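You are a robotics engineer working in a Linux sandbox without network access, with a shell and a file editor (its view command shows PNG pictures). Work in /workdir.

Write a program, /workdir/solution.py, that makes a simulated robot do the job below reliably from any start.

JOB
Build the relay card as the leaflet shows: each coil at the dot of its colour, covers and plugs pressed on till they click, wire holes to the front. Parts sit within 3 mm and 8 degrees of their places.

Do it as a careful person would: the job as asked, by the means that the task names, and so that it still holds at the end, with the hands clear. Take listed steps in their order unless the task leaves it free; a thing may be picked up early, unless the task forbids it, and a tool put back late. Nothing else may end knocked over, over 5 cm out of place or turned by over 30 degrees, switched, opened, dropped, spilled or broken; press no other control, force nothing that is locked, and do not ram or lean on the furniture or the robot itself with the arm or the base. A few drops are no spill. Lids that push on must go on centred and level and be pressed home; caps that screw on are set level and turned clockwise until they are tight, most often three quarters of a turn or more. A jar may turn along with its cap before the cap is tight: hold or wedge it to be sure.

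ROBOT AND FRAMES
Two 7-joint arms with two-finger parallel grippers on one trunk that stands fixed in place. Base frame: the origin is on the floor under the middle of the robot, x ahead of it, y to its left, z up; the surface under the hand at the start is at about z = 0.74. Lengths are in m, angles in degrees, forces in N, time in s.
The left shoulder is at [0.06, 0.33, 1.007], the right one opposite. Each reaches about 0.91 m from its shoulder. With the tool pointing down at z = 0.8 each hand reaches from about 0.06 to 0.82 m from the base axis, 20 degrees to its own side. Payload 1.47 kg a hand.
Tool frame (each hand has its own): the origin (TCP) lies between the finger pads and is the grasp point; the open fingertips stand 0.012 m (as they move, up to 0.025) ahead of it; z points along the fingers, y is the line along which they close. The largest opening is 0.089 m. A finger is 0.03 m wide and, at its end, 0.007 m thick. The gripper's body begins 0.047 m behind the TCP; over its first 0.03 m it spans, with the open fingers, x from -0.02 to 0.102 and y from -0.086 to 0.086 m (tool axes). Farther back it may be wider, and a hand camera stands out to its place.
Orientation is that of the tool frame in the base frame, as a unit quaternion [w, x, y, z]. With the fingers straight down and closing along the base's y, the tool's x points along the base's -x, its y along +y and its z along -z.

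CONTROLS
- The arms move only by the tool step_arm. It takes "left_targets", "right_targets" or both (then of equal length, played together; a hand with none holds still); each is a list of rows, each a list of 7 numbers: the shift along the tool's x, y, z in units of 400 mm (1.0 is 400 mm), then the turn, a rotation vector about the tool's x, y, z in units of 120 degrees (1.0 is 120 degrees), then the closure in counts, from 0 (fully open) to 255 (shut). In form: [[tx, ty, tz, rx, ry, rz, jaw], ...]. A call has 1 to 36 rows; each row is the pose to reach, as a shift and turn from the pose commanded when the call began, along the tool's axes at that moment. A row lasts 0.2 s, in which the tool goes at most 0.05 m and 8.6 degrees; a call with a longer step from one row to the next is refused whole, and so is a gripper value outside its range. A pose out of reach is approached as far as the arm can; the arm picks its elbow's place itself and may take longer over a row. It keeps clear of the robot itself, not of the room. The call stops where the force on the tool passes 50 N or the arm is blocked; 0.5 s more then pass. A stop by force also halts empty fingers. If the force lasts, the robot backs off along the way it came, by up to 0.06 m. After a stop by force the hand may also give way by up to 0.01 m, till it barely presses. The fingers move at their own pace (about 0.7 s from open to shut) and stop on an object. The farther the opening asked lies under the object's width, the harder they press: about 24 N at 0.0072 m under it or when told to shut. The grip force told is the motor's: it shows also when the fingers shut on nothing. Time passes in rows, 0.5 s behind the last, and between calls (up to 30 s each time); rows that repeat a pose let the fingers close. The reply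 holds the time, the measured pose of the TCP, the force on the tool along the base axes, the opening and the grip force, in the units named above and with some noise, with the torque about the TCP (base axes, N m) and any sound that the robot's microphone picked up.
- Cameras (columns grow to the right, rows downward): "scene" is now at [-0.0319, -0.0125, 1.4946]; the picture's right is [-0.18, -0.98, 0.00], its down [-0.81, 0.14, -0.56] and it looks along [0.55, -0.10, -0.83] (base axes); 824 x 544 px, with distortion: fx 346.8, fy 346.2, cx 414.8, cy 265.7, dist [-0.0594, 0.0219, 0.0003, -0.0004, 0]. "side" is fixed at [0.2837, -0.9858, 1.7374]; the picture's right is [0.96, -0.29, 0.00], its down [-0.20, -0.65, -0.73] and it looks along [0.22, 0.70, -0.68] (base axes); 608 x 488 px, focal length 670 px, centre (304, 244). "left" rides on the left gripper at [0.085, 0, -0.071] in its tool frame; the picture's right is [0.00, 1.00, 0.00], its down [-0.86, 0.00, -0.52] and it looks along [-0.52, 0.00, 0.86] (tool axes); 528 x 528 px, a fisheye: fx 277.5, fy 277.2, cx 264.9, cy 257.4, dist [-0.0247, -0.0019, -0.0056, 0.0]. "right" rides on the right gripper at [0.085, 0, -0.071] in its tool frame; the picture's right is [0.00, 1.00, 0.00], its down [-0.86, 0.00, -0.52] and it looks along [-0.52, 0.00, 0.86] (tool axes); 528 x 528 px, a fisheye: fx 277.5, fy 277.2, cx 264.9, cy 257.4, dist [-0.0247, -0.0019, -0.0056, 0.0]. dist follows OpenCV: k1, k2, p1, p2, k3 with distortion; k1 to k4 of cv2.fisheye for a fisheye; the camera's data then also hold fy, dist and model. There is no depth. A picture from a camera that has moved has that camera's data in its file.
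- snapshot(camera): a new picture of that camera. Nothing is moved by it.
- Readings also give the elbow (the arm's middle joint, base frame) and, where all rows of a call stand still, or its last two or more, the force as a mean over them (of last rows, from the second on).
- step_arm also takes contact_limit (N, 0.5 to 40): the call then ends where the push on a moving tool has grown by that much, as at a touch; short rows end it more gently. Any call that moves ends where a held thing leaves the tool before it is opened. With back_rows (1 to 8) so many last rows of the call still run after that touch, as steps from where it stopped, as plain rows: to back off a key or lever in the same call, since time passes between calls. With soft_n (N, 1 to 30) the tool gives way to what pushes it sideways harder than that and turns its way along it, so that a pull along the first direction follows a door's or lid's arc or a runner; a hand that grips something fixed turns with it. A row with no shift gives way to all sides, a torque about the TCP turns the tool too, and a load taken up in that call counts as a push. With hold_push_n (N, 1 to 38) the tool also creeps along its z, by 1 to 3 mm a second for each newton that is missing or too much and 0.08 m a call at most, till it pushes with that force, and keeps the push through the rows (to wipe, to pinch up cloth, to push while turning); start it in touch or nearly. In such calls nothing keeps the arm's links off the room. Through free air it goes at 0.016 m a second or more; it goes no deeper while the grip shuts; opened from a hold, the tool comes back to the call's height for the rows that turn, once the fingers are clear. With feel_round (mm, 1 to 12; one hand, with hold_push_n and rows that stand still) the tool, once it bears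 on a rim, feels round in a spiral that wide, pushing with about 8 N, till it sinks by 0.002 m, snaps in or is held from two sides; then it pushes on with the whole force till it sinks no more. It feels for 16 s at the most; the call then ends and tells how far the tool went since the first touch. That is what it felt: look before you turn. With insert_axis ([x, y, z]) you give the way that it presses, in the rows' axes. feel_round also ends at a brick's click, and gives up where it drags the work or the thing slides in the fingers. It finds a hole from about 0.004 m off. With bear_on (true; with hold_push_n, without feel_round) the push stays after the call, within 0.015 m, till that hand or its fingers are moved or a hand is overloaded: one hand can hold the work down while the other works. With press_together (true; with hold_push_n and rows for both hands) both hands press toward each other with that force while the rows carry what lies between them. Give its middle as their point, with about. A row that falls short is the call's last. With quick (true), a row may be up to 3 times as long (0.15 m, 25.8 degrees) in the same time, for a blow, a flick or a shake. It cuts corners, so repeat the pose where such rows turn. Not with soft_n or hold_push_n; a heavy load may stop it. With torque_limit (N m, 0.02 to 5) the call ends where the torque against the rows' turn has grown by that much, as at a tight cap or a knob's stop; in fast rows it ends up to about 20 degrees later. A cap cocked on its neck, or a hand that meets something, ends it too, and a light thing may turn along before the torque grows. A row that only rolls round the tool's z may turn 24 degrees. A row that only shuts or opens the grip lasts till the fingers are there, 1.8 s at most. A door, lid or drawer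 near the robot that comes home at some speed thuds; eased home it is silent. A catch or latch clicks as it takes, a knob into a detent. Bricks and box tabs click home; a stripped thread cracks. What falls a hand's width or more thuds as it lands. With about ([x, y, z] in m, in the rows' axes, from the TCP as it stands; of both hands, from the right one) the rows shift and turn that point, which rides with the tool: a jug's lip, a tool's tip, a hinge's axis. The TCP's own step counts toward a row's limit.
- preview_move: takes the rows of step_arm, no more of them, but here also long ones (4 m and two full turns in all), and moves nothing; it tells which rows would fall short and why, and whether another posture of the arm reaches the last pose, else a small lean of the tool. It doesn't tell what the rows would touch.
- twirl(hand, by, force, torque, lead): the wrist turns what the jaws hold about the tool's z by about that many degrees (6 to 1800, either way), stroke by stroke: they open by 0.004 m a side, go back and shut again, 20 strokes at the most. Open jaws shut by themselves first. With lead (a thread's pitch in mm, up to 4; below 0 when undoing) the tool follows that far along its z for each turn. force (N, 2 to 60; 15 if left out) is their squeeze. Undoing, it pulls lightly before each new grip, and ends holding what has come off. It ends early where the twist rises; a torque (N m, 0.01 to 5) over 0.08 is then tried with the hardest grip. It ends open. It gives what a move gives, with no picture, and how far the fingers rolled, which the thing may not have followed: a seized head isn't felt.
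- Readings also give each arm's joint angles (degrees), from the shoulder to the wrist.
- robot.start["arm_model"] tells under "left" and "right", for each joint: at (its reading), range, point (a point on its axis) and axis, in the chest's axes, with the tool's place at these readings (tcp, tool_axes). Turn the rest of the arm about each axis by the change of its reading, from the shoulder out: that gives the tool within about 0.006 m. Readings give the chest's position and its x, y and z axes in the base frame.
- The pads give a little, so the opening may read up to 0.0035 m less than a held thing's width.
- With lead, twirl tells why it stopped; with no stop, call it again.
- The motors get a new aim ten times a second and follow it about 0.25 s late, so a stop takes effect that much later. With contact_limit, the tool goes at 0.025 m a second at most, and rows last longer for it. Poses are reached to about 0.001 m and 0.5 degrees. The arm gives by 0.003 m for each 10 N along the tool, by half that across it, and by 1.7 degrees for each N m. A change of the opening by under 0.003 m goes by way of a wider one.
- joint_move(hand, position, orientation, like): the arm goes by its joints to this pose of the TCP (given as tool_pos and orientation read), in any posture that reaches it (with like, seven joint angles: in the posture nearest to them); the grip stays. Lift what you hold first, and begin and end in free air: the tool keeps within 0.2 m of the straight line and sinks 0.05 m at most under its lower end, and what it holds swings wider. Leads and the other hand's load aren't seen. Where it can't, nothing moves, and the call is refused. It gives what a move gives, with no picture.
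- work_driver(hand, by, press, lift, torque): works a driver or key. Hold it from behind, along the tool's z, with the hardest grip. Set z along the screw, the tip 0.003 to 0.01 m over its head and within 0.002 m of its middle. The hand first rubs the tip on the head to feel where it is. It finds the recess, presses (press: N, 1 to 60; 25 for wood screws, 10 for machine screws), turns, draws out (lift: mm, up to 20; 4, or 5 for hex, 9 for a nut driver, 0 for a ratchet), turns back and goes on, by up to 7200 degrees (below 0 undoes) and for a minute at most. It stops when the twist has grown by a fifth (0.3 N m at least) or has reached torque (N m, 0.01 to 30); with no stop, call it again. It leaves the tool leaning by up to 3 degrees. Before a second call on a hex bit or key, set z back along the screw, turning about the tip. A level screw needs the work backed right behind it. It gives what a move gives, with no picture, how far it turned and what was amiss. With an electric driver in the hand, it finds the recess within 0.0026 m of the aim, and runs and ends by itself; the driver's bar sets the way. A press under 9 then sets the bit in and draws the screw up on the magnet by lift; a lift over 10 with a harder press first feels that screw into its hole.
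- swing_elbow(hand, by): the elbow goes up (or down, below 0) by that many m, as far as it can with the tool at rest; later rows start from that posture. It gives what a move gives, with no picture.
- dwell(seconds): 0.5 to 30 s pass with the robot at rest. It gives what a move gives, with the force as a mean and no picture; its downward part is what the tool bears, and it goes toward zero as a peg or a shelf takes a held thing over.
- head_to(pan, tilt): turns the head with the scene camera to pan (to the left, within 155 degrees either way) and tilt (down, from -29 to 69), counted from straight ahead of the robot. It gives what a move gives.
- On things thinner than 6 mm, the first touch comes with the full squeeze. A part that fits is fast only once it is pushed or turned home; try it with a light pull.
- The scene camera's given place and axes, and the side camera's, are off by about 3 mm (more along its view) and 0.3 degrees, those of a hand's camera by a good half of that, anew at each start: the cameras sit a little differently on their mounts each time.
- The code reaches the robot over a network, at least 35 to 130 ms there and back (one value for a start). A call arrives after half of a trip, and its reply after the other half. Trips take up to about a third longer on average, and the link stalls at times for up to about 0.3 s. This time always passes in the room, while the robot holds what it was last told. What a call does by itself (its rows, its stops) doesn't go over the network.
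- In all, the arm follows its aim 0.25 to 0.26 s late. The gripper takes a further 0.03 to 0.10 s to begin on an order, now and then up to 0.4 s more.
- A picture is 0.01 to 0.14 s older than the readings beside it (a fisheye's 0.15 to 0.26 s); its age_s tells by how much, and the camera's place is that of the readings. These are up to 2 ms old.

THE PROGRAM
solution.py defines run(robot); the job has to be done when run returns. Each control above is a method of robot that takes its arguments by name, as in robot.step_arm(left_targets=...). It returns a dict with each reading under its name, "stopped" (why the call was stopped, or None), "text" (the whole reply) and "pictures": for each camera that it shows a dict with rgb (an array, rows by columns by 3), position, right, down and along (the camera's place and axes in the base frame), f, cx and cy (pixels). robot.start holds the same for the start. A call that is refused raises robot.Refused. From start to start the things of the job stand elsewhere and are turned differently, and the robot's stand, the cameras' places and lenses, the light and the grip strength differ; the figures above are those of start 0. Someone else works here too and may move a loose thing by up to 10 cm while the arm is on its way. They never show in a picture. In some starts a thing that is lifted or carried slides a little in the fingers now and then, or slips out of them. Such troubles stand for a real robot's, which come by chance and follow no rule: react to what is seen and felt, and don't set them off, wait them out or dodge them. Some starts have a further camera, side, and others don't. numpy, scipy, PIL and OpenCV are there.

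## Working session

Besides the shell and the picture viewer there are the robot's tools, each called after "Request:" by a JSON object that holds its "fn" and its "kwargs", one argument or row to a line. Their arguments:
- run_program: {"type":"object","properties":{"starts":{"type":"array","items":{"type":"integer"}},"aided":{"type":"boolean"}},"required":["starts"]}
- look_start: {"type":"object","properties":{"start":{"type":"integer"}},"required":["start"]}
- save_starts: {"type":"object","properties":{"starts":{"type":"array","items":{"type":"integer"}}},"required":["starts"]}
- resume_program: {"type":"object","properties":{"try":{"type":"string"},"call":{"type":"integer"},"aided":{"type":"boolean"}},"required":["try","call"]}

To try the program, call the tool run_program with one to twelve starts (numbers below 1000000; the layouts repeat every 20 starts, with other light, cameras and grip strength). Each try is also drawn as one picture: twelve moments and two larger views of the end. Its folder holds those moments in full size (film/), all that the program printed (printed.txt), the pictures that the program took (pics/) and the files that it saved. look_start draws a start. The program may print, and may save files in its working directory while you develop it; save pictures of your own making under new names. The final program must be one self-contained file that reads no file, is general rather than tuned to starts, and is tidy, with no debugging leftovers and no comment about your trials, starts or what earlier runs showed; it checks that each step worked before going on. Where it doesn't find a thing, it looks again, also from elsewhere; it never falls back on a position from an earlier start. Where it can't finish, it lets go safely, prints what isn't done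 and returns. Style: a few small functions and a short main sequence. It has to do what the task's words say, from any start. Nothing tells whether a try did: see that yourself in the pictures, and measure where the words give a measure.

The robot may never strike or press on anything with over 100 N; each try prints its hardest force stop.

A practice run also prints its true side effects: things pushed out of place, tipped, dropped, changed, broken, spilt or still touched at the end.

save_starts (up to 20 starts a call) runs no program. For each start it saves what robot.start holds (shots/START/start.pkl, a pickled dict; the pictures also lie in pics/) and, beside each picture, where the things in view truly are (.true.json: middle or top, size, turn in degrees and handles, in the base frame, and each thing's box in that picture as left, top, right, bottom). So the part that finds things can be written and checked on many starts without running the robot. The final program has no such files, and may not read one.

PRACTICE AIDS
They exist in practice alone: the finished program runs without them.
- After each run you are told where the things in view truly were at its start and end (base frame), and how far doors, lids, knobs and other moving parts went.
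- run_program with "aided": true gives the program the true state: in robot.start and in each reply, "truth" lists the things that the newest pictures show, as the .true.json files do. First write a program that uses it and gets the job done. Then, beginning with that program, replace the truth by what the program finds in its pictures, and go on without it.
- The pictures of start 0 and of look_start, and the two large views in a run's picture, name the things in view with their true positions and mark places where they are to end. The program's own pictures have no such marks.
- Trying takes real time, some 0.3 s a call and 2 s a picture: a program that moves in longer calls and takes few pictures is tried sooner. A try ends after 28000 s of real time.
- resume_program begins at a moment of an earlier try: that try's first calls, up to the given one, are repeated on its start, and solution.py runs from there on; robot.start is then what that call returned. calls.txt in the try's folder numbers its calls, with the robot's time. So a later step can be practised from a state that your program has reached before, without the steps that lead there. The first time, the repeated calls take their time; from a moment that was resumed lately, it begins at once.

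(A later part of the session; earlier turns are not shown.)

Request:
{"fn": "run_program", "kwargs": {
  "starts": [102,106,110,111,113,114,116,117,100,108,118,119]
}}

```text
start 102: the program ran to its end; ended at 893 s after 485 calls; force stops 0; side effects: none; picture: runs/014_start102/film.png
truly, at the start (base frame, m): white coil middle [0.495, 0.23, 0.758], turned -90.0 degrees; relay armature middle [0.299, 0.161, 0.755], turned 81.0 degrees; purple coil middle [0.495, 0.285, 0.758], turned -90.0 degrees; relay armature middle [0.351, -0.029, 0.755], turned 12.0 degrees; purple coil middle [0.44, 0.23, 0.758], turned -90.0 degrees; relay armature middle [0.248, -0.116, 0.752], turned 52.0 degrees; white coil middle [0.44, 0.285, 0.758], turned -90.0 degrees; relay armature middle [0.231, -0.054, 0.746], turned -163.0 degrees; clear relay cover middle [0.501, -0.166, 0.77], turned -49.0 degrees; green terminal plug middle [0.31, -0.03, 0.761], turned -90.0 degrees; clear relay cover middle [0.49, -0.23, 0.77], turned -90.0 degrees; green terminal plug middle [0.31, -0.08, 0.761], turned -90.0 degrees; clear relay cover middle [0.41, -0.16, 0.77], turned -90.0 degrees; green terminal plug middle [0.31, -0.13, 0.761], turned -90.0 degrees; clear relay cover middle [0.424, -0.225, 0.77], turned 176.0 degrees; green terminal plug middle [0.31, -0.18, 0.761], turned -90.0 degrees
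truly, at the end (base frame, m): white coil middle [0.454, -0.06, 0.769], turned -90.0 degrees; relay armature middle [0.46, 0.0, 0.787], turned -90.0 degrees; purple coil middle [0.454, 0.06, 0.769], turned -90.0 degrees; relay armature middle [0.46, 0.12, 0.787], turned -90.0 degrees; purple coil middle [0.454, 0.0, 0.769], turned -90.0 degrees; relay armature middle [0.46, -0.06, 0.787], turned -90.0 degrees; white coil middle [0.454, 0.12, 0.769], turned -90.0 degrees; relay armature middle [0.46, 0.06, 0.787], turned -90.0 degrees; clear relay cover middle [0.459, 0.0, 0.777], turned -91.0 degrees; green terminal plug middle [0.4, 0.06, 0.765], turned -90.0 degrees; clear relay cover middle [0.459, -0.06, 0.777], turned -90.0 degrees; green terminal plug middle [0.399, 0.12, 0.765], turned -90.0 degrees; clear relay cover middle [0.459, 0.12, 0.777], turned 90.0 degrees; green terminal plug middle [0.4, 0.0, 0.765], turned -90.0 degrees; clear relay cover middle [0.459, 0.06, 0.777], turned 90.0 degrees; green terminal plug middle [0.399, -0.06, 0.765], turned -90.0 degrees
485 The card is built.

start 106: the program ran to its end; ended at 915 s after 525 calls; force stops 0; side effects: none; picture: runs/014_start106/film.png
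truly, at the start (base frame, m): white coil middle [0.595, 0.23, 0.758], turned -90.0 degrees; relay armature middle [0.644, 0.241, 0.754], turned 130.0 degrees; purple coil middle [0.595, 0.285, 0.758], turned -90.0 degrees; relay armature middle [0.522, 0.36, 0.746], turned -35.0 degrees; purple coil middle [0.54, 0.23, 0.758], turned -90.0 degrees; relay armature middle [0.463, 0.267, 0.755], turned 0.0 degrees; white coil middle [0.54, 0.285, 0.758], turned -90.0 degrees; relay armature middle [0.452, 0.218, 0.76], turned 163.0 degrees; clear relay cover middle [0.59, -0.16, 0.77], turned -90.0 degrees; green terminal plug middle [0.393, -0.038, 0.761], turned -40.0 degrees; clear relay cover middle [0.573, -0.22, 0.77], turned 101.0 degrees; green terminal plug middle [0.41, -0.08, 0.761], turned -90.0 degrees; clear relay cover middle [0.51, -0.16, 0.77], turned -90.0 degrees; green terminal plug middle [0.41, -0.13, 0.761], turned -90.0 degrees; clear relay cover middle [0.51, -0.23, 0.77], turned -90.0 degrees; green terminal plug middle [0.41, -0.18, 0.761], turned -90.0 degrees
truly, at the end (base frame, m): white coil middle [0.554, -0.06, 0.769], turned -90.0 degrees; relay armature middle [0.56, -0.06, 0.787], turned -90.0 degrees; purple coil middle [0.554, 0.06, 0.769], turned 91.0 degrees; relay armature middle [0.561, 0.0, 0.787], turned -90.0 degrees; purple coil middle [0.554, 0.0, 0.769], turned -90.0 degrees; relay armature middle [0.56, 0.12, 0.787], turned -90.0 degrees; white coil middle [0.554, 0.12, 0.769], turned 89.0 degrees; relay armature middle [0.56, 0.06, 0.787], turned -90.0 degrees; clear relay cover middle [0.559, -0.06, 0.777], turned 90.0 degrees; green terminal plug middle [0.5, 0.12, 0.765], turned -90.0 degrees; clear relay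 cover middle [0.559, 0.06, 0.777], turned 90.0 degrees; green terminal plug middle [0.5, 0.0, 0.765], turned -90.0 degrees; clear relay cover middle [0.559, 0.0, 0.777], turned -90.0 degrees; green terminal plug middle [0.5, 0.06, 0.765], turned -90.0 degrees; clear relay cover middle [0.559, 0.12, 0.777], turned -90.0 degrees; green terminal plug middle [0.5, -0.059, 0.765], turned -90.0 degrees
525 The card is built.

start 110: the program ran to its end; ended at 966 s after 525 calls; force stops 0; side effects: none; picture: runs/014_start110/film.png
truly, at the start (base frame, m): white coil middle [0.595, 0.18, 0.758], turned -90.0 degrees; relay armature middle [0.639, 0.143, 0.755], turned -12.0 degrees; purple coil middle [0.61, 0.246, 0.758], turned 21.0 degrees; relay armature middle [0.567, 0.315, 0.746], turned 99.0 degrees; purple coil middle [0.54, 0.18, 0.758], turned -90.0 degrees; relay armature middle [0.445, 0.223, 0.762], turned 4.0 degrees; white coil middle [0.551, 0.252, 0.758], turned 106.0 degrees; relay armature middle [0.414, -0.039, 0.755], turned -29.0 degrees; clear relay cover middle [0.59, -0.21, 0.77], turned -90.0 degrees; green terminal plug middle [0.41, -0.08, 0.761], turned -90.0 degrees; clear relay cover middle [0.59, -0.28, 0.77], turned -90.0 degrees; green terminal plug middle [0.41, -0.13, 0.761], turned -90.0 degrees; clear relay cover middle [0.51, -0.21, 0.77], turned -90.0 degrees; green terminal plug middle [0.41, -0.18, 0.761], turned -90.0 degrees; clear relay cover middle [0.51, -0.28, 0.77], turned -90.0 degrees; green terminal plug middle [0.41, -0.23, 0.761], turned -90.0 degrees
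truly, at the end (base frame, m): white coil middle [0.554, 0.07, 0.769], turned 90.0 degrees; relay armature middle [0.56, 0.069, 0.787], turned -90.0 degrees; purple coil middle [0.554, 0.01, 0.769], turned 90.0 degrees; relay armature middle [0.56, -0.05, 0.787], turned -90.0 degrees; purple coil middle [0.554, -0.05, 0.769], turned -90.0 degrees; relay armature middle [0.56, 0.009, 0.787], turned -90.0 degrees; white coil middle [0.554, -0.11, 0.769], turned -90.0 degrees; relay armature middle [0.56, -0.11, 0.787], turned -91.0 degrees; clear relay cover middle [0.559, -0.05, 0.777], turned 90.0 degrees; green terminal plug middle [0.499, 0.07, 0.765], turned -91.0 degrees; clear relay cover middle [0.559, -0.11, 0.777], turned -90.0 degrees; green terminal plug middle [0.499, 0.01, 0.765], turned -90.0 degrees; clear relay cover middle [0.559, 0.07, 0.777], turned -90.0 degrees; green terminal plug middle [0.499, -0.05, 0.765], turned -90.0 degrees; clear relay cover middle [0.559, 0.01, 0.777], turned -90.0 degrees; green terminal plug middle [0.499, -0.11, 0.765], turned -90.0 degrees
321 Setback: the cover is no longer where it was.
525 The card is built.

start 111: the program ran to its end; ended at 1067 s after 596 calls; force stops 0; side effects: none; picture: runs/014_start111/film.png
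truly, at the start (base frame, m): white coil middle [0.595, 0.18, 0.758], turned -90.0 degrees; relay armature middle [0.344, -0.082, 0.752], turned -62.0 degrees; purple coil middle [0.595, 0.235, 0.758], turned -90.0 degrees; relay armature middle [0.387, 0.028, 0.755], turned 57.0 degrees; purple coil middle [0.54, 0.18, 0.758], turned -90.0 degrees; relay armature middle [0.549, 0.333, 0.746], turned 101.0 degrees; white coil middle [0.527, 0.251, 0.758], turned 124.0 degrees; relay armature middle [0.451, 0.206, 0.755], turned -79.0 degrees; clear relay cover middle [0.59, -0.21, 0.77], turned -90.0 degrees; green terminal plug middle [0.41, -0.08, 0.761], turned -90.0 degrees; clear relay cover middle [0.59, -0.28, 0.77], turned -90.0 degrees; green terminal plug middle [0.41, -0.13, 0.761], turned -90.0 degrees; clear relay cover middle [0.51, -0.21, 0.77], turned -90.0 degrees; green terminal plug middle [0.41, -0.18, 0.761], turned -90.0 degrees; clear relay cover middle [0.521, -0.267, 0.77], turned -69.0 degrees; green terminal plug middle [0.41, -0.23, 0.761], turned -90.0 degrees
truly, at the end (base frame, m): white coil middle [0.554, -0.11, 0.769], turned 90.0 degrees; relay armature middle [0.56, -0.11, 0.787], turned -90.0 degrees; purple coil middle [0.554, 0.01, 0.769], turned -90.0 degrees; relay armature middle [0.56, 0.07, 0.787], turned -90.0 degrees; purple coil middle [0.554, -0.05, 0.769], turned 90.0 degrees; relay armature middle [0.56, 0.01, 0.787], turned -90.0 degrees; white coil middle [0.554, 0.07, 0.769], turned -90.0 degrees; relay armature middle [0.56, -0.049, 0.787], turned -91.0 degrees; clear relay cover middle [0.559, -0.11, 0.777], turned -90.0 degrees; green terminal plug middle [0.499, -0.11, 0.765], turned -91.0 degrees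; clear relay cover middle [0.559, -0.05, 0.777], turned 90.0 degrees; green terminal plug middle [0.499, -0.05, 0.765], turned -91.0 degrees; clear relay cover middle [0.559, 0.07, 0.777], turned -90.0 degrees; green terminal plug middle [0.499, 0.07, 0.765], turned -91.0 degrees; clear relay cover middle [0.559, 0.01, 0.777], turned -90.0 degrees; green terminal plug middle [0.5, 0.01, 0.765], turned -91.0 degrees
235 Setback: something is in the way to the armature.
596 The card is built.

start 113: the program ran to its end; ended at 742 s after 414 calls; force stops 0; side effects: none; picture: runs/014_start113/film.png
truly, at the start (base frame, m): white coil middle [0.495, 0.18, 0.758], turned -90.0 degrees; relay armature middle [0.555, 0.243, 0.751], turned -19.0 degrees; purple coil middle [0.495, 0.235, 0.758], turned -90.0 degrees; relay armature middle [0.348, 0.024, 0.755], turned -163.0 degrees; purple coil middle [0.44, 0.18, 0.758], turned -90.0 degrees; relay armature middle [0.527, 0.299, 0.746], turned 104.0 degrees; white coil middle [0.425, 0.22, 0.758], turned -14.0 degrees; relay armature middle [0.269, -0.01, 0.755], turned -54.0 degrees; clear relay cover middle [0.49, -0.21, 0.77], turned -90.0 degrees; green terminal plug middle [0.31, -0.08, 0.761], turned -90.0 degrees; clear relay cover middle [0.49, -0.28, 0.77], turned -90.0 degrees; green terminal plug middle [0.31, -0.13, 0.761], turned -90.0 degrees; clear relay cover middle [0.41, -0.21, 0.77], turned -90.0 degrees; green terminal plug middle [0.329, -0.199, 0.761], turned 175.0 degrees; clear relay cover middle [0.41, -0.28, 0.77], turned -90.0 degrees; green terminal plug middle [0.31, -0.23, 0.761], turned -90.0 degrees
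truly, at the end (base frame, m): white coil middle [0.454, 0.07, 0.769], turned 91.0 degrees; relay armature middle [0.606, 0.29, 0.746], turned -5.0 degrees; purple coil middle [0.454, 0.01, 0.769], turned -90.0 degrees; relay armature middle [0.461, -0.05, 0.787], turned -90.0 degrees; purple coil middle [0.454, -0.05, 0.769], turned 90.0 degrees; relay armature middle [0.46, 0.07, 0.787], turned -90.0 degrees; white coil middle [0.454, -0.11, 0.769], turned -90.0 degrees; relay armature middle [0.46, 0.01, 0.787], turned -89.0 degrees; clear relay cover middle [0.49, -0.21, 0.77], turned -90.0 degrees; green terminal plug middle [0.31, -0.08, 0.761], turned -90.0 degrees; clear relay cover middle [0.49, -0.28, 0.77], turned -90.0 degrees; green terminal plug middle [0.31, -0.13, 0.761], turned -90.0 degrees; clear relay cover middle [0.41, -0.21, 0.77], turned -90.0 degrees; green terminal plug middle [0.329, -0.199, 0.761], turned 175.0 degrees; clear relay cover middle [0.41, -0.28, 0.77], turned -90.0 degrees; green terminal plug middle [0.31, -0.23, 0.761], turned -90.0 degrees
272 Setback: the armature is no longer where it was.
315 Setback: there is no room to grip the armature.
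334 Setback: there is no room to grip the armature.
348 Setback: there is no room to grip the armature.
362 Setback: there is no room to grip the armature.
382 Setback: there is no room to grip the armature.
397 Setback: there is no room to grip the armature.
412 Setback: there is no room to grip the armature.
414 Not done (relays counted from the left): armature 4, cover 1, cover 2, cover 3, cover 4, plug 1, plug 2, plug 3, plug 4

start 114: the program ran to its end; ended at 932 s after 513 calls; force stops 0; side effects: none; picture: runs/014_start114/film.png
truly, at the start (base frame, m): white coil middle [0.495, 0.18, 0.758], turned -90.0 degrees; relay armature middle [0.549, 0.04, 0.752], turned -176.0 degrees; purple coil middle [0.495, 0.235, 0.758], turned -90.0 degrees; relay armature middle [0.256, 0.061, 0.754], turned -139.0 degrees; purple coil middle [0.44, 0.18, 0.758], turned -90.0 degrees; relay armature middle [0.23, 0.259, 0.746], turned 108.0 degrees; white coil middle [0.44, 0.235, 0.758], turned -90.0 degrees; relay armature middle [0.313, 0.311, 0.746], turned -147.0 degrees; clear relay cover middle [0.49, -0.21, 0.77], turned -90.0 degrees; green terminal plug middle [0.31, -0.08, 0.761], turned -90.0 degrees; clear relay cover middle [0.49, -0.28, 0.77], turned -90.0 degrees; green terminal plug middle [0.31, -0.13, 0.761], turned -90.0 degrees; clear relay cover middle [0.41, -0.21, 0.77], turned -90.0 degrees; green terminal plug middle [0.31, -0.18, 0.761], turned -90.0 degrees; clear relay cover middle [0.416, -0.29, 0.77], turned 44.0 degrees; green terminal plug middle [0.31, -0.23, 0.761], turned -90.0 degrees
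truly, at the end (base frame, m): white coil middle [0.454, -0.11, 0.769], turned 90.0 degrees; relay armature middle [0.461, -0.11, 0.787], turned -89.0 degrees; purple coil middle [0.454, 0.01, 0.769], turned 90.0 degrees; relay armature middle [0.46, -0.051, 0.787], turned -90.0 degrees; purple coil middle [0.454, -0.05, 0.769], turned 90.0 degrees; relay armature middle [0.46, 0.009, 0.787], turned -89.0 degrees; white coil middle [0.454, 0.07, 0.769], turned 90.0 degrees; relay armature middle [0.461, 0.07, 0.787], turned -90.0 degrees; clear relay cover middle [0.459, -0.05, 0.777], turned -90.0 degrees; green terminal plug middle [0.4, 0.01, 0.765], turned -90.0 degrees; clear relay cover middle [0.459, -0.11, 0.777], turned 90.0 degrees; green terminal plug middle [0.4, 0.07, 0.765], turned -90.0 degrees; clear relay cover middle [0.459, 0.01, 0.777], turned -90.0 degrees; green terminal plug middle [0.4, -0.11, 0.765], turned -90.0 degrees; clear relay cover middle [0.459, 0.07, 0.777], turned -90.0 degrees; green terminal plug middle [0.4, -0.05, 0.765], turned -90.0 degrees
513 The card is built.

start 116: the program ran to its end; ended at 888 s after 506 calls; force stops 0; side effects: none; picture: runs/014_start116/film.png
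truly, at the start (base frame, m): white coil middle [0.601, 0.214, 0.758], turned -149.0 degrees; relay armature middle [0.343, 0.085, 0.746], turned -1.0 degrees; purple coil middle [0.595, 0.285, 0.758], turned -90.0 degrees; relay armature middle [0.678, 0.298, 0.746], turned -49.0 degrees; purple coil middle [0.54, 0.23, 0.758], turned -90.0 degrees; relay armature middle [0.392, 0.35, 0.746], turned 123.0 degrees; white coil middle [0.54, 0.285, 0.758], turned -90.0 degrees; relay armature middle [0.371, 0.202, 0.755], turned -13.0 degrees; clear relay cover middle [0.59, -0.16, 0.77], turned -90.0 degrees; green terminal plug middle [0.423, -0.011, 0.761], turned -58.0 degrees; clear relay cover middle [0.597, -0.241, 0.77], turned 106.0 degrees; green terminal plug middle [0.41, -0.08, 0.761], turned -90.0 degrees; clear relay cover middle [0.51, -0.16, 0.77], turned -90.0 degrees; green terminal plug middle [0.41, -0.13, 0.761], turned -90.0 degrees; clear relay cover middle [0.519, -0.238, 0.77], turned 11.0 degrees; green terminal plug middle [0.41, -0.18, 0.761], turned -90.0 degrees
truly, at the end (base frame, m): white coil middle [0.554, -0.06, 0.769], turned 90.0 degrees; relay armature middle [0.56, 0.001, 0.787], turned -90.0 degrees; purple coil middle [0.554, 0.06, 0.769], turned -90.0 degrees; relay armature middle [0.561, 0.12, 0.787], turned -89.0 degrees; purple coil middle [0.554, 0.0, 0.769], turned -90.0 degrees; relay armature middle [0.56, -0.06, 0.787], turned -90.0 degrees; white coil middle [0.554, 0.12, 0.769], turned -90.0 degrees; relay armature middle [0.561, 0.06, 0.787], turned -90.0 degrees; clear relay cover middle [0.559, 0.0, 0.777], turned -90.0 degrees; green terminal plug middle [0.5, 0.001, 0.765], turned -91.0 degrees;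 clear relay cover middle [0.559, -0.06, 0.777], turned -90.0 degrees; green terminal plug middle [0.5, 0.06, 0.765], turned -90.0 degrees; clear relay cover middle [0.559, 0.12, 0.777], turned 90.0 degrees; green terminal plug middle [0.5, 0.12, 0.765], turned -90.0 degrees; clear relay cover middle [0.559, 0.06, 0.777], turned 90.0 degrees; green terminal plug middle [0.5, -0.059, 0.765], turned -90.0 degrees
506 The card is built.

start 117: the program ran to its end; ended at 998 s after 547 calls; force stops 0; side effects: none; picture: runs/014_start117/film.png
truly, at the start (base frame, m): white coil middle [0.495, 0.23, 0.758], turned -90.0 degrees; relay armature middle [0.28, 0.317, 0.755], turned 103.0 degrees; purple coil middle [0.495, 0.285, 0.758], turned -90.0 degrees; relay armature middle [0.286, 0.05, 0.755], turned 130.0 degrees; purple coil middle [0.44, 0.23, 0.758], turned -90.0 degrees; relay armature middle [0.233, 0.111, 0.746], turned -123.0 degrees; white coil middle [0.44, 0.285, 0.758], turned -90.0 degrees; relay armature middle [0.387, 0.338, 0.752], turned -98.0 degrees; clear relay cover middle [0.49, -0.16, 0.77], turned -90.0 degrees; green terminal plug middle [0.31, -0.03, 0.761], turned -90.0 degrees; clear relay cover middle [0.477, -0.242, 0.77], turned -111.0 degrees; green terminal plug middle [0.31, -0.08, 0.761], turned -90.0 degrees; clear relay cover middle [0.418, -0.174, 0.77], turned 8.0 degrees; green terminal plug middle [0.306, -0.145, 0.761], turned 145.0 degrees; clear relay cover middle [0.41, -0.23, 0.77], turned -90.0 degrees; green terminal plug middle [0.31, -0.18, 0.761], turned -90.0 degrees
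truly, at the end (base frame, m): white coil middle [0.454, 0.12, 0.769], turned -90.0 degrees; relay armature middle [0.46, 0.0, 0.787], turned -89.0 degrees; purple coil middle [0.454, 0.06, 0.769], turned -90.0 degrees; relay armature middle [0.46, 0.12, 0.787], turned -90.0 degrees; purple coil middle [0.454, 0.0, 0.769], turned -90.0 degrees; relay armature middle [0.46, 0.059, 0.787], turned -90.0 degrees; white coil middle [0.454, -0.06, 0.769], turned -90.0 degrees; relay armature middle [0.461, -0.06, 0.787], turned -90.0 degrees; clear relay cover middle [0.459, -0.06, 0.777], turned 90.0 degrees; green terminal plug middle [0.4, 0.06, 0.765], turned -90.0 degrees; clear relay cover middle [0.459, 0.06, 0.777], turned -90.0 degrees; green terminal plug middle [0.4, 0.0, 0.765], turned -91.0 degrees; clear relay cover middle [0.459, 0.12, 0.777], turned 90.0 degrees; green terminal plug middle [0.4, 0.12, 0.765], turned -90.0 degrees; clear relay cover middle [0.459, 0.0, 0.777], turned -90.0 degrees; green terminal plug middle [0.399, -0.06, 0.765], turned -90.0 degrees
326 Setback: the cover is no longer where it was.
547 The card is built.

start 100: the program ran to its end; ended at 848 s after 475 calls; force stops 0; side effects: none; picture: runs/014_start100/film.png
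truly, at the start (base frame, m): white coil middle [0.595, 0.13, 0.758], turned -90.0 degrees; relay armature middle [0.638, 0.112, 0.755], turned 152.0 degrees; purple coil middle [0.595, 0.185, 0.758], turned -90.0 degrees; relay armature middle [0.329, 0.013, 0.746], turned 14.0 degrees; purple coil middle [0.54, 0.13, 0.758], turned -90.0 degrees; relay armature middle [0.673, 0.209, 0.746], turned -72.0 degrees; white coil middle [0.546, 0.202, 0.758], turned -117.0 degrees; relay armature middle [0.343, -0.273, 0.751], turned 113.0 degrees; clear relay cover middle [0.59, -0.26, 0.77], turned -90.0 degrees; green terminal plug middle [0.41, -0.13, 0.761], turned -90.0 degrees; clear relay cover middle [0.59, -0.33, 0.77], turned -90.0 degrees; green terminal plug middle [0.41, -0.18, 0.761], turned -90.0 degrees; clear relay cover middle [0.52, -0.242, 0.77], turned 36.0 degrees; green terminal plug middle [0.429, -0.226, 0.761], turned 89.0 degrees; clear relay cover middle [0.51, -0.33, 0.77], turned -90.0 degrees; green terminal plug middle [0.411, -0.264, 0.761], turned 21.0 degrees
truly, at the end (base frame, m): white coil middle [0.554, -0.16, 0.769], turned -90.0 degrees; relay armature middle [0.56, 0.02, 0.787], turned -91.0 degrees; purple coil middle [0.553, -0.04, 0.769], turned 90.0 degrees; relay armature middle [0.56, -0.1, 0.787], turned -90.0 degrees; purple coil middle [0.554, -0.1, 0.769], turned 90.0 degrees; relay armature middle [0.56, -0.04, 0.787], turned -90.0 degrees; white coil middle [0.553, 0.02, 0.769], turned -90.0 degrees; relay armature middle [0.56, -0.16, 0.787], turned -90.0 degrees; clear relay cover middle [0.559, -0.1, 0.777], turned 90.0 degrees; green terminal plug middle [0.5, -0.1, 0.765], turned -90.0 degrees; clear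 relay cover middle [0.559, -0.16, 0.777], turned -90.0 degrees; green terminal plug middle [0.5, -0.04, 0.765], turned -90.0 degrees; clear relay cover middle [0.559, 0.02, 0.777], turned 90.0 degrees; green terminal plug middle [0.5, 0.02, 0.765], turned -90.0 degrees; clear relay cover middle [0.559, -0.04, 0.777], turned 90.0 degrees; green terminal plug middle [0.5, -0.16, 0.766], turned -91.0 degrees
475 The card is built.

start 108: the program ran to its end; ended at 1011 s after 545 calls; force stops 0; side effects: none; picture: runs/014_start108/film.png
truly, at the start (base frame, m): white coil middle [0.495, 0.08, 0.758], turned -90.0 degrees; relay armature middle [0.352, -0.019, 0.76], turned -127.0 degrees; purple coil middle [0.495, 0.135, 0.758], turned -90.0 degrees; relay armature middle [0.442, 0.18, 0.755], turned 57.0 degrees; purple coil middle [0.454, 0.092, 0.758], turned -81.0 degrees; relay armature middle [0.373, 0.192, 0.752], turned 139.0 degrees; white coil middle [0.44, 0.135, 0.758], turned -90.0 degrees; relay armature middle [0.294, 0.047, 0.755], turned 28.0 degrees; clear relay cover middle [0.49, -0.31, 0.77], turned -90.0 degrees; green terminal plug middle [0.313, -0.162, 0.761], turned 33.0 degrees; clear relay cover middle [0.49, -0.38, 0.77], turned -90.0 degrees; green terminal plug middle [0.338, -0.223, 0.756], turned -90.0 degrees; clear relay cover middle [0.41, -0.31, 0.77], turned -90.0 degrees; green terminal plug middle [0.31, -0.28, 0.761], turned -90.0 degrees; clear relay cover middle [0.41, -0.38, 0.77], turned -90.0 degrees; green terminal plug middle [0.31, -0.33, 0.761], turned -90.0 degrees
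truly, at the end (base frame, m): white coil middle [0.454, -0.029, 0.769], turned 90.0 degrees; relay armature middle [0.461, -0.149, 0.787], turned -90.0 degrees; purple coil middle [0.454, -0.09, 0.769], turned -90.0 degrees; relay armature middle [0.461, -0.209, 0.787], turned -91.0 degrees; purple coil middle [0.454, -0.149, 0.769], turned 90.0 degrees; relay armature middle [0.46, -0.089, 0.787], turned -90.0 degrees; white coil middle [0.454, -0.21, 0.769], turned -89.0 degrees; relay armature middle [0.46, -0.029, 0.787], turned -90.0 degrees; clear relay cover middle [0.459, -0.149, 0.777], turned 90.0 degrees; green terminal plug middle [0.4, -0.03, 0.765], turned -90.0 degrees; clear relay cover middle [0.459, -0.209, 0.777], turned 90.0 degrees; green terminal plug middle [0.4, -0.21, 0.765], turned -89.0 degrees; clear relay cover middle [0.459, -0.029, 0.777], turned 90.0 degrees; green terminal plug middle [0.4, -0.09, 0.765], turned -90.0 degrees; clear relay cover middle [0.459, -0.089, 0.777], turned -90.0 degrees; green terminal plug middle [0.4, -0.149, 0.765], turned -90.0 degrees
545 The card is built.

start 118: the program ran to its end; ended at 920 s after 519 calls; force stops 0; side effects: none; picture: runs/014_start118/film.png
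truly, at the start (base frame, m): white coil middle [0.495, 0.28, 0.758], turned -90.0 degrees; relay armature middle [0.251, 0.334, 0.753], turned 105.0 degrees; purple coil middle [0.495, 0.335, 0.758], turned -90.0 degrees; relay armature middle [0.284, 0.291, 0.755], turned 85.0 degrees; purple coil middle [0.44, 0.28, 0.758], turned -90.0 degrees; relay armature middle [0.356, -0.025, 0.755], turned 21.0 degrees; white coil middle [0.44, 0.335, 0.758], turned -90.0 degrees; relay armature middle [0.312, 0.095, 0.755], turned -20.0 degrees; clear relay cover middle [0.474, -0.101, 0.77], turned 0.0 degrees; green terminal plug middle [0.31, 0.02, 0.761], turned -90.0 degrees; clear relay cover middle [0.49, -0.18, 0.77], turned -90.0 degrees; green terminal plug middle [0.31, -0.03, 0.761], turned -90.0 degrees; clear relay cover middle [0.41, -0.11, 0.77], turned -90.0 degrees; green terminal plug middle [0.299, -0.063, 0.761], turned 114.0 degrees; clear relay cover middle [0.41, -0.18, 0.77], turned -90.0 degrees; green terminal plug middle [0.31, -0.13, 0.761], turned -90.0 degrees
truly, at the end (base frame, m): white coil middle [0.454, -0.01, 0.769], turned 90.0 degrees; relay armature middle [0.461, -0.01, 0.787], turned -90.0 degrees; purple coil middle [0.454, 0.11, 0.769], turned -90.0 degrees; relay armature middle [0.46, 0.11, 0.787], turned -90.0 degrees; purple coil middle [0.454, 0.05, 0.769], turned 90.0 degrees; relay armature middle [0.46, 0.05, 0.787], turned -91.0 degrees; white coil middle [0.453, 0.17, 0.769], turned -90.0 degrees; relay armature middle [0.46, 0.17, 0.787], turned -90.0 degrees; clear relay cover middle [0.459, 0.05, 0.777], turned -90.0 degrees; green terminal plug middle [0.4, 0.17, 0.765], turned -90.0 degrees; clear relay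 cover middle [0.459, 0.17, 0.777], turned -90.0 degrees; green terminal plug middle [0.4, 0.05, 0.765], turned -90.0 degrees; clear relay cover middle [0.459, 0.11, 0.777], turned -90.0 degrees; green terminal plug middle [0.4, 0.11, 0.765], turned -91.0 degrees; clear relay cover middle [0.459, -0.01, 0.777], turned -90.0 degrees; green terminal plug middle [0.4, -0.01, 0.765], turned -90.0 degrees
519 The card is built.

start 119: the program ran to its end; ended at 882 s after 498 calls; force stops 0; side effects: none; picture: runs/014_start119/film.png
truly, at the start (base frame, m): white coil middle [0.595, 0.08, 0.758], turned -90.0 degrees; relay armature middle [0.483, 0.098, 0.755], turned -95.0 degrees; purple coil middle [0.595, 0.135, 0.758], turned -90.0 degrees; relay armature middle [0.64, -0.177, 0.755], turned -158.0 degrees; purple coil middle [0.54, 0.08, 0.758], turned -90.0 degrees; relay armature middle [0.553, 0.2, 0.75], turned 27.0 degrees; white coil middle [0.54, 0.135, 0.758], turned -90.0 degrees; relay armature middle [0.434, -0.104, 0.755], turned 6.0 degrees; clear relay cover middle [0.59, -0.31, 0.77], turned -90.0 degrees; green terminal plug middle [0.41, -0.18, 0.761], turned -90.0 degrees; clear relay cover middle [0.574, -0.382, 0.77], turned 9.0 degrees; green terminal plug middle [0.41, -0.23, 0.761], turned -90.0 degrees; clear relay cover middle [0.51, -0.31, 0.77], turned -90.0 degrees; green terminal plug middle [0.41, -0.28, 0.761], turned -90.0 degrees; clear relay cover middle [0.51, -0.38, 0.77], turned -90.0 degrees; green terminal plug middle [0.428, -0.314, 0.761], turned -99.0 degrees
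truly, at the end (base frame, m): white coil middle [0.554, -0.21, 0.769], turned 90.0 degrees; relay armature middle [0.56, -0.15, 0.787], turned -90.0 degrees; purple coil middle [0.554, -0.09, 0.769], turned 90.0 degrees; relay armature middle [0.56, -0.09, 0.787], turned -90.0 degrees; purple coil middle [0.554, -0.15, 0.769], turned -90.0 degrees; relay armature middle [0.56, -0.21, 0.787], turned -90.0 degrees; white coil middle [0.554, -0.03, 0.769], turned -90.0 degrees; relay armature middle [0.561, -0.03, 0.787], turned -90.0 degrees; clear relay cover middle [0.559, -0.09, 0.777], turned -90.0 degrees; green terminal plug middle [0.5, -0.15, 0.765], turned -90.0 degrees; clear relay cover middle [0.559, -0.21, 0.777], turned 89.0 degrees; green terminal plug middle [0.5, -0.09, 0.765], turned -90.0 degrees; clear relay cover middle [0.559, -0.03, 0.777], turned 90.0 degrees; green terminal plug middle [0.5, -0.03, 0.765], turned -90.0 degrees; clear relay cover middle [0.559, -0.15, 0.777], turned -91.0 degrees; green terminal plug middle [0.5, -0.21, 0.765], turned -90.0 degrees
498 The card is built.
```

```bash
cd /workdir && cp -r src src_v5 && cat src/c_arm.py src/d_bench.py
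```

```text
# ---------------------------------------------------------------- arms

DOWN, CAMERA, WIDEST = pose(turn=(0, 180, 0)), np.array([85, 0, -71]), 89
TOUCH, LIGHT_PULL = 4, 12  # newtons
BY_FEEL = {"contact_limit", "hold_push_n"}


class Setback(Exception):
    """A step didn't go as it should."""


@functools.lru_cache
def hand_points(opening):
    """Points all over the hand, closer together on the fingers."""
    grids = [lattice(*map(np.linspace, low, high, np.int32(abs(high - low) / (4 if high[2] > 0 else 14) + 2)))
             for low, high in hand_boxes(opening)]
    return np.vstack([grid.reshape(-1, 3) for grid in grids])


def viewpoint(camera, yaw, tilt=0):
    """The tool's pose that puts its camera at a place, looking ahead along the yaw."""
    return pose(camera, (0, 0, yaw)) @ pose(turn=(0, -tilt, 0)) @ DOWN @ pose(-CAMERA)


class Arm:
    """One arm: its newest readings, its joints' geometry and its moves."""

    def __init__(self, robot, name):
        self.robot, self.name, self.side = robot, name, 1 if name == "left" else -1
        model = {key: np.array(value) for key, value in robot.start["arm_model"][name].items()}
        self.zero, self.axes = model["at"], model["axis"]
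        self.low, self.high = model["range"].T + [(8, 8, 120, 43, 8, 8, 4), (-8, -8, -120, -2, -8, -8, -4)]
        self.pivots, tcp = (1000 * (model[key] + robot.start["chest position"]) for key in ("point", "tcp"))
        self.home = pose(tcp, turn_of(model["tool_axes"].T))
        self.correction, self.asked_opening, self.clicked = np.zeros(9), WIDEST, False
        self.note(robot.start)
        self.aim = self.tool

    def note(self, reply):
        def read(key):
            return np.array(reply[f"{self.name}_{key}"])
        turn = Rotation.from_quat(np.roll(read("orientation"), -1)).as_rotvec(degrees=True)
        self.tool, self.joints = pose(1000 * read("tool_pos"), turn), read("joint angles")
        self.opening = 1000 * read("gripper_width")
        for sound in re.findall(r"\b(snap|pop)\b", reply["text"].partition("heard:")[2]):
            self.clicked = sound == "snap"
        return reply

    def forward(self, joints):
        """The tool's pose at these joint angles, and how it changes with each of them."""
        links = pose(self.pivots, self.axes * (joints - self.zero)[:, None]) @ pose(-self.pivots)
        chain = list(itertools.accumulate(links, np.matmul))
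        tool = chain[-1] @ self.home
        axes = np.array([T[:3, :3] @ axis for T, axis in zip(chain, self.axes)])
        levers = tool[:3, 3] - list(map(apply, chain, self.pivots))
        return tool, np.c_[np.radians(np.cross(axes, levers)), axes].T

    def solve(self, target, joints):
        """Joint angles near the given ones that reach a pose well within their limits, or None."""
        for _ in range(30):
            tool, slopes = self.forward(joints)
            miss = np.r_[target[:3, 3] - tool[:3, 3], turn_of(target @ inv(tool))]
            if norm(miss) < 0.3:
                joints = np.r_[joints[:6], (joints[6] + 180) % 360 - 180]
                return joints if ((self.low < joints) & (joints < self.high)).all() else None
            step = slopes.T @ np.linalg.solve(slopes @ slopes.T + 0.01 * np.eye(6), miss)
            joints = joints + step * min(1, 15 / abs(step).max())
        return None

    def posture(self, target):
        """Joint angles that reach a pose with the elbow up, or None."""
        x, y, _ = target[:3, 3] - self.pivots[0]
        bearing = np.degrees(np.arctan2(y, x))
        yaw = np.degrees(np.arctan2(-target[1, 0] - target[0, 1], target[1, 1] - target[0, 0]))
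        return self.solve(target, np.array([-self.side * bearing, 10, 0, 125, 0, 45, self.side * (yaw - bearing) - 180]))

    def command(self, control, target, **arguments):
        """Runs a control toward a pose and keeps track of the pose that is then commanded."""
        reply = self.note(control(**arguments))
        self.aim = self.tool if reply["stopped"] or "hold_push_n" in arguments else target
        if reply["stopped"] and ("left the tool" in reply["stopped"] or not arguments.keys() & BY_FEEL):
            raise Setback(reply["stopped"])
        miss = norm((self.tool - self.aim)[:3, 3])
        if miss > 4:
            self.aim = self.tool
        if miss > 15:
            raise Setback(f"the {self.name} arm fell short")
        return reply

    def move(self, target, opening=None, rest=0, **options):
        """Goes straight to a pose, slowly if by feel, and rests there for some rows."""
        self.asked_opening = self.asked_opening if opening is None else opening
        change = inv(self.aim) @ target
        shift, turn = change[:3, 3], turn_of(change)
        count = min(int(max(norm(shift) / (3.5 if options else 22), norm(turn) / 5)) + 1, 30)
        shares = np.r_[np.sin(np.linspace(0, np.pi / 2, count + 1)[1:]) ** 2, np.ones(rest)]
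        jaw = round(255 * (1 - self.asked_opening / WIDEST))
        rows = [np.r_[share * shift / 400, share * turn / 120, jaw].tolist() for share in shares]
        return self.command(self.robot.step_arm, target, **{self.name + "_targets": rows}, **options)

    def sink(self, height):
        """Goes straight down to a height, or till something is touched."""
        return self.move(raised(self.aim, height - self.aim[2, 3]), contact_limit=TOUCH)

    def swing(self, way, postures):
        """Rises to the first pose of a way and goes on by the joints; tells whether the robot took that way."""
        if way[0][2, 3] > self.aim[2, 3] + 1:
            self.move(way[0])
        for T, joints in zip(way[1:], postures[1:]):
            turn = np.roll(Rotation.from_matrix(T[:3, :3]).as_quat(), 1)
            try:
                self.command(self.robot.joint_move, T, hand=self.name, position=(T[:3, 3] / 1000).tolist(),
                             orientation=turn.tolist(), like=joints.tolist())
            except self.robot.Refused:
                return False
        return True

    def travel(self, target, solids, opening=None, load=np.zeros((0, 3))):
        """Goes up, across and down to a pose, as low as the solids allow; if need be, with the arm drawn in."""
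        points = np.vstack([hand_points(round(max(self.opening, opening or 0))), load])
        heights = np.array([0, 12, 25, 40, 55, 70, 90, 120, 160, 220]) + min(self.aim[2, 3], target[2, 3])
        drawn_in = pose((330, 200 * self.side, 900), (0, 0, 160 * self.side)) @ DOWN
        for height, stops in itertools.product(heights, ([target], [drawn_in, target])):
            way = [raised(T, max(0, height - T[2, 3])) for T in (self.aim, *stops)]
            postures = [self.solve(way[0], self.joints) if height > self.aim[2, 3] else self.joints,
                        *map(self.posture, way[1:])]
            if any(joints is None for joints in postures):
                continue
            passed = np.linspace(postures[:-1], postures[1:], 20).reshape(-1, 7)
            if all(gaps(solids, apply(self.forward(joints)[0], points)).min() > 3 for joints in passed):
                if self.swing(way, postures):
                    return self.move(target, opening, rest=2)
        raise Setback("there is no free way")

    def look(self, card):
        picture = self.robot.snapshot(camera=self.name)["pictures"][self.name]
        return View(picture, card, self.correction, self.tool, self.opening)


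# ---------------------------------------------------------------- the bench

class Bench:
    """What is known of the table: the card, the tall things round it and the parts."""

    def __init__(self, robot):
        self.robot, self.arms = robot, [Arm(robot, "left"), Arm(robot, "right")]
        self.arm, self.card, self.setbacks = None, None, 0
        self.seats, self.seated, self.loose = [], [], []
        self.tall = boxes(np.eye(4), [Prism(rectangle(150, 150, 60, y), 0, 1100) for y in (330, -330)])

    def empty_seats(self):
        return [seat for seat in self.seats if seat not in self.seated]

    def arms_in_turn(self):
        return sorted(self.arms, key=lambda arm: arm is not self.arm)

    def place(self, part):
        return apply(inv(self.card), part.middle)

    def solids(self, without=None):
        return np.vstack([self.tall, boxes(self.card, CARD.prisms + TRAY)]
                         + [boxes(p.pose, p.kind.prisms) for p in self.loose + self.seated if p is not without])

    def travel(self, target, opening=None, **load):
        """Takes the working arm to a pose, over everything that lies on the table."""
        low_things = boxes(np.eye(4), [Prism(rectangle(3000, 3000), 0, CARD_HEIGHT + 48)])
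        self.arm.travel(target, np.vstack([self.tall, low_things]), opening, **load)

    def park(self):
        if self.arm:
            self.travel(pose((350, self.arm.side * 480, 1000), (0, 0, self.arm.side * 90)) @ DOWN, 0)
        self.arm = None

    def use(self, arm):
        """Makes an arm the working one, once the other is out of its way."""
        if arm is not self.arm:
            self.park()
            self.arm = arm

    def can_reach(self, arm, tool):
        """Whether an arm takes a pose with ease, its hand and wrist clear of tall things and the other shoulder."""
        wrist = apply(tool, (0, 0, -270))
        if (norm((wrist - arm.pivots[0] * (1, -1, 1))[:2]) < 280
                or gaps(self.tall, wrist)[2:].min(initial=999) < norm((wrist - tool[:3, 3])[:2]) / 2
                or gaps(self.tall, apply(tool, hand_points(40))).min() < 5):
            return False
        joints = arm.posture(tool)
        return joints is not None and abs(joints[6]) < 165

    def look_from(self, tools):
        views = []
        for tool in tools:
            if self.can_reach(self.arm, tool):
                self.travel(tool, 0)
                views.append(self.arm.look(self.card))
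        return views

    def find_card(self):
        """Finds the card and the leaflet with the head's camera."""
        for arm in self.arms:
            self.use(arm)
        self.park()
        for pan, tilt in ((0, 55), (20, 50), (-20, 50), (0, 65)):
            self.robot.head_to(pan=pan, tilt=tilt)
            picture = self.robot.snapshot(camera="scene")["pictures"]["scene"]
            self.card = find_card(View(picture), CARD_HEIGHT)
            if self.card is not None:
                self.tall = np.vstack([self.tall] + find_leaflet(View(picture, self.card), self.card))
                return
        raise Setback("the card isn't in sight")

    def look_round_card(self, arm, turn):
        self.use(arm)
        middle = apply(self.card, (-5, 35 * arm.side, 0))
        return self.look_from(
            viewpoint(apply(pose(middle, (0, 0, yaw * arm.side + turn)), camera), yaw * arm.side + turn, tilt)
            for yaw, camera, tilt in [(20, (-50, 0, 165), 0), (90, (-135, 0, 135), 25),
                                      (180, (-45, 0, 165), 0), (260, (-135, 0, 135), 25)])

    def measure_card(self):
        """Measures the card, and the errors of the hands' cameras, from all sides; returns those views."""
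        views = {arm: [] for arm in self.arms}
        for turn in (0, 25, -20):
            for arm in self.arms:
                views[arm] += self.look_round_card(arm, turn)
            result = min(map(len, views.values())) > 2 and calibrate(views.values(), self.card)
            if result:
                self.card, corrections = result
                for arm, correction in zip(self.arms, corrections):
                    arm.correction = correction
                return [view.correct(arm.correction) for arm in self.arms for view in views[arm]]
        raise Setback("the card can't be measured")

    def lacks(self, kind):
        """Whether the card needs more of a kind than have been clearly seen."""
        return sum(p.kind is kind for p in self.seats) > sum(p.kind is kind and p.score > SURE
                                                             for p in self.loose + self.seated)

    def update(self, views, area, wanted=None):
        """Replaces the loose parts in an area of the card's frame by those that the views show.

        A cover's open side doesn't show, so it is taken to face the way it was last known to.
        """
        def inside(part):
            return all(low + 10 < value < high - 10 for value, (low, high) in zip(self.place(part), area))
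        expected = [part for part in self.loose if inside(part) and part is not wanted] + ([wanted] if wanted else [])
        cues = CUES + [ARMATURE_UNDERSIDE] if self.setbacks and self.lacks(ARMATURE) else CUES
        guesses = [guess for cue in cues for guess in guesses_by(cue, views, self.card, area)
                   if gaps(self.tall, guess.middle).min() > -5]
        found = find_parts(views, self.card, guesses + expected, self.seated, wanted and wanted.kind)
        for old, new in itertools.product(expected, found):
            if old.kind is new.kind is COVER and old.distance(new) < 25 and old.pose[:3, 2] @ new.pose[:3, 2] < -0.7:
                new.pose = new.pose @ TURNED_OVER
        self.loose = found + [old for old in self.loose
                              if not inside(old) and all(old.distance(new) > 12 for new in found)]
        self.loose = [part for part in self.loose if part.score > SURE or self.lacks(part.kind)]

    def survey(self, arm):
        """Looks over an arm's half of the table, from other places after each setback."""
        self.use(arm)
        shift = (0, 40, -30)[self.setbacks % 3]
        places = [(20, -70), (-150, -70), (-150, 70), (20, 70), (20, 200), (-150, 200), (-150, 310), (20, 310)]
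        views = self.look_from(viewpoint(apply(self.card, (x + shift / 2, (y + shift) * arm.side, 195)), 90 * arm.side)
                               for x, y in places)
        self.update(views, [(-320, 240), sorted((-20 * arm.side, 480 * arm.side))])

    def looks_at(self, spot):
        """Yields pairs of close views of a spot, each from another side, and in another order after each setback."""
        yaws = np.roll([90, 180, 270, 0, 135, 225, 315, 45, 22, 338], -self.setbacks)
        for (tilt, height), arm, yaw in itertools.product(itertools.product((0, 20, 35), (152, 185)),
                                                          self.arms_in_turn(), yaws):
            above = pose((*spot[:2], self.card[2, 3] + height), (0, 0, yaw * arm.side))
            tools = [viewpoint(apply(above, (-80 - 2.2 * tilt, aside, -0.6 * tilt)), yaw * arm.side, tilt)
                     for aside in (55, -55)]
            if all(self.can_reach(arm, tool) for tool in tools):
                self.use(arm)
                yield self.look_from(sorted(tools, key=lambda tool: norm((tool - arm.tool)[:3, 3])))

    def area_round(self, spot):
        return [(middle - 55, middle + 55) for middle in apply(inv(self.card), spot)[:2]]

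    def measure(self, part):
        """A loose part as close views show it now, and those views. A doubtful or toppled one gets more of them."""
        views, seen = [], None
        for pair in itertools.islice(self.looks_at(part.middle), 3):
            views += pair
            self.update(views, self.area_round(part.middle), part)
            seen = min((other for other in self.loose if other.kind is part.kind and part.distance(other) < 30),
                       key=part.distance, default=None)
            if seen and seen.score > SURE and (lean_of(seen.pose) < 45 or len(views) > 2):
                break
        if not (views and seen):
            raise Setback(f"the {part.kind.name} is no longer where it was")
        return seen, views

    def inspect(self):
        """Checks the uppermost parts that no click holds; one not seen in its seat counts as missing."""
        views = [self.arm.look(self.card)]
        uppermost = {round(self.place(part)[1]): part for part in self.seated}
        for part in (part for part in uppermost.values() if not part.kind.clicks):
            for views in itertools.chain([views], itertools.islice(self.looks_at(part.middle), 3)):
                seen = settle(part.kind, part.pose, views)
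                if (seen.score > 0.5 and shows(views, part.kind, seen.pose, 0.1) and part.distance(seen) < 3
                        and norm(turn_of(seen.pose @ inv(part.pose))) < 6):
                    break
            else:
                self.seated.remove(part)

    def take_stock(self):
        """After a setback: checks the card, then searches the table and between the relays for what is missing."""
        self.inspect()
        for arm in self.arms_in_turn():
            if any(map(self.lacks, KINDS)):
                self.survey(arm)
        for spot in apply(self.card, [(15, y, 0) for y in (60, 0, -60)]):
            if any(map(self.lacks, KINDS)):
                for views in itertools.islice(self.looks_at(spot), 1):
                    self.update(views, self.area_round(spot))


def seats_of(views, card):
    """All parts at their places on the card, in the leaflet's order; a coil has the colour of its dot."""
    def coil_at(y):
        dot = apply(card, lattice(DOT_X + np.arange(-4, 5), y + np.arange(-4, 5), [0])[:, :, 0])
        purple = max(view.sample(view.colour("purple"), dot).mean() for view in views)
        return COILS["purple" if purple > 0.5 else "white"]
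    order = [(coil_at(y), y) for y in RELAYS] + list(itertools.product((ARMATURE, COVER, PLUG), RELAYS))
    return [Part(kind, card @ pose(np.add(kind.seat, (0, y, 0)))) for kind, y in order]
```

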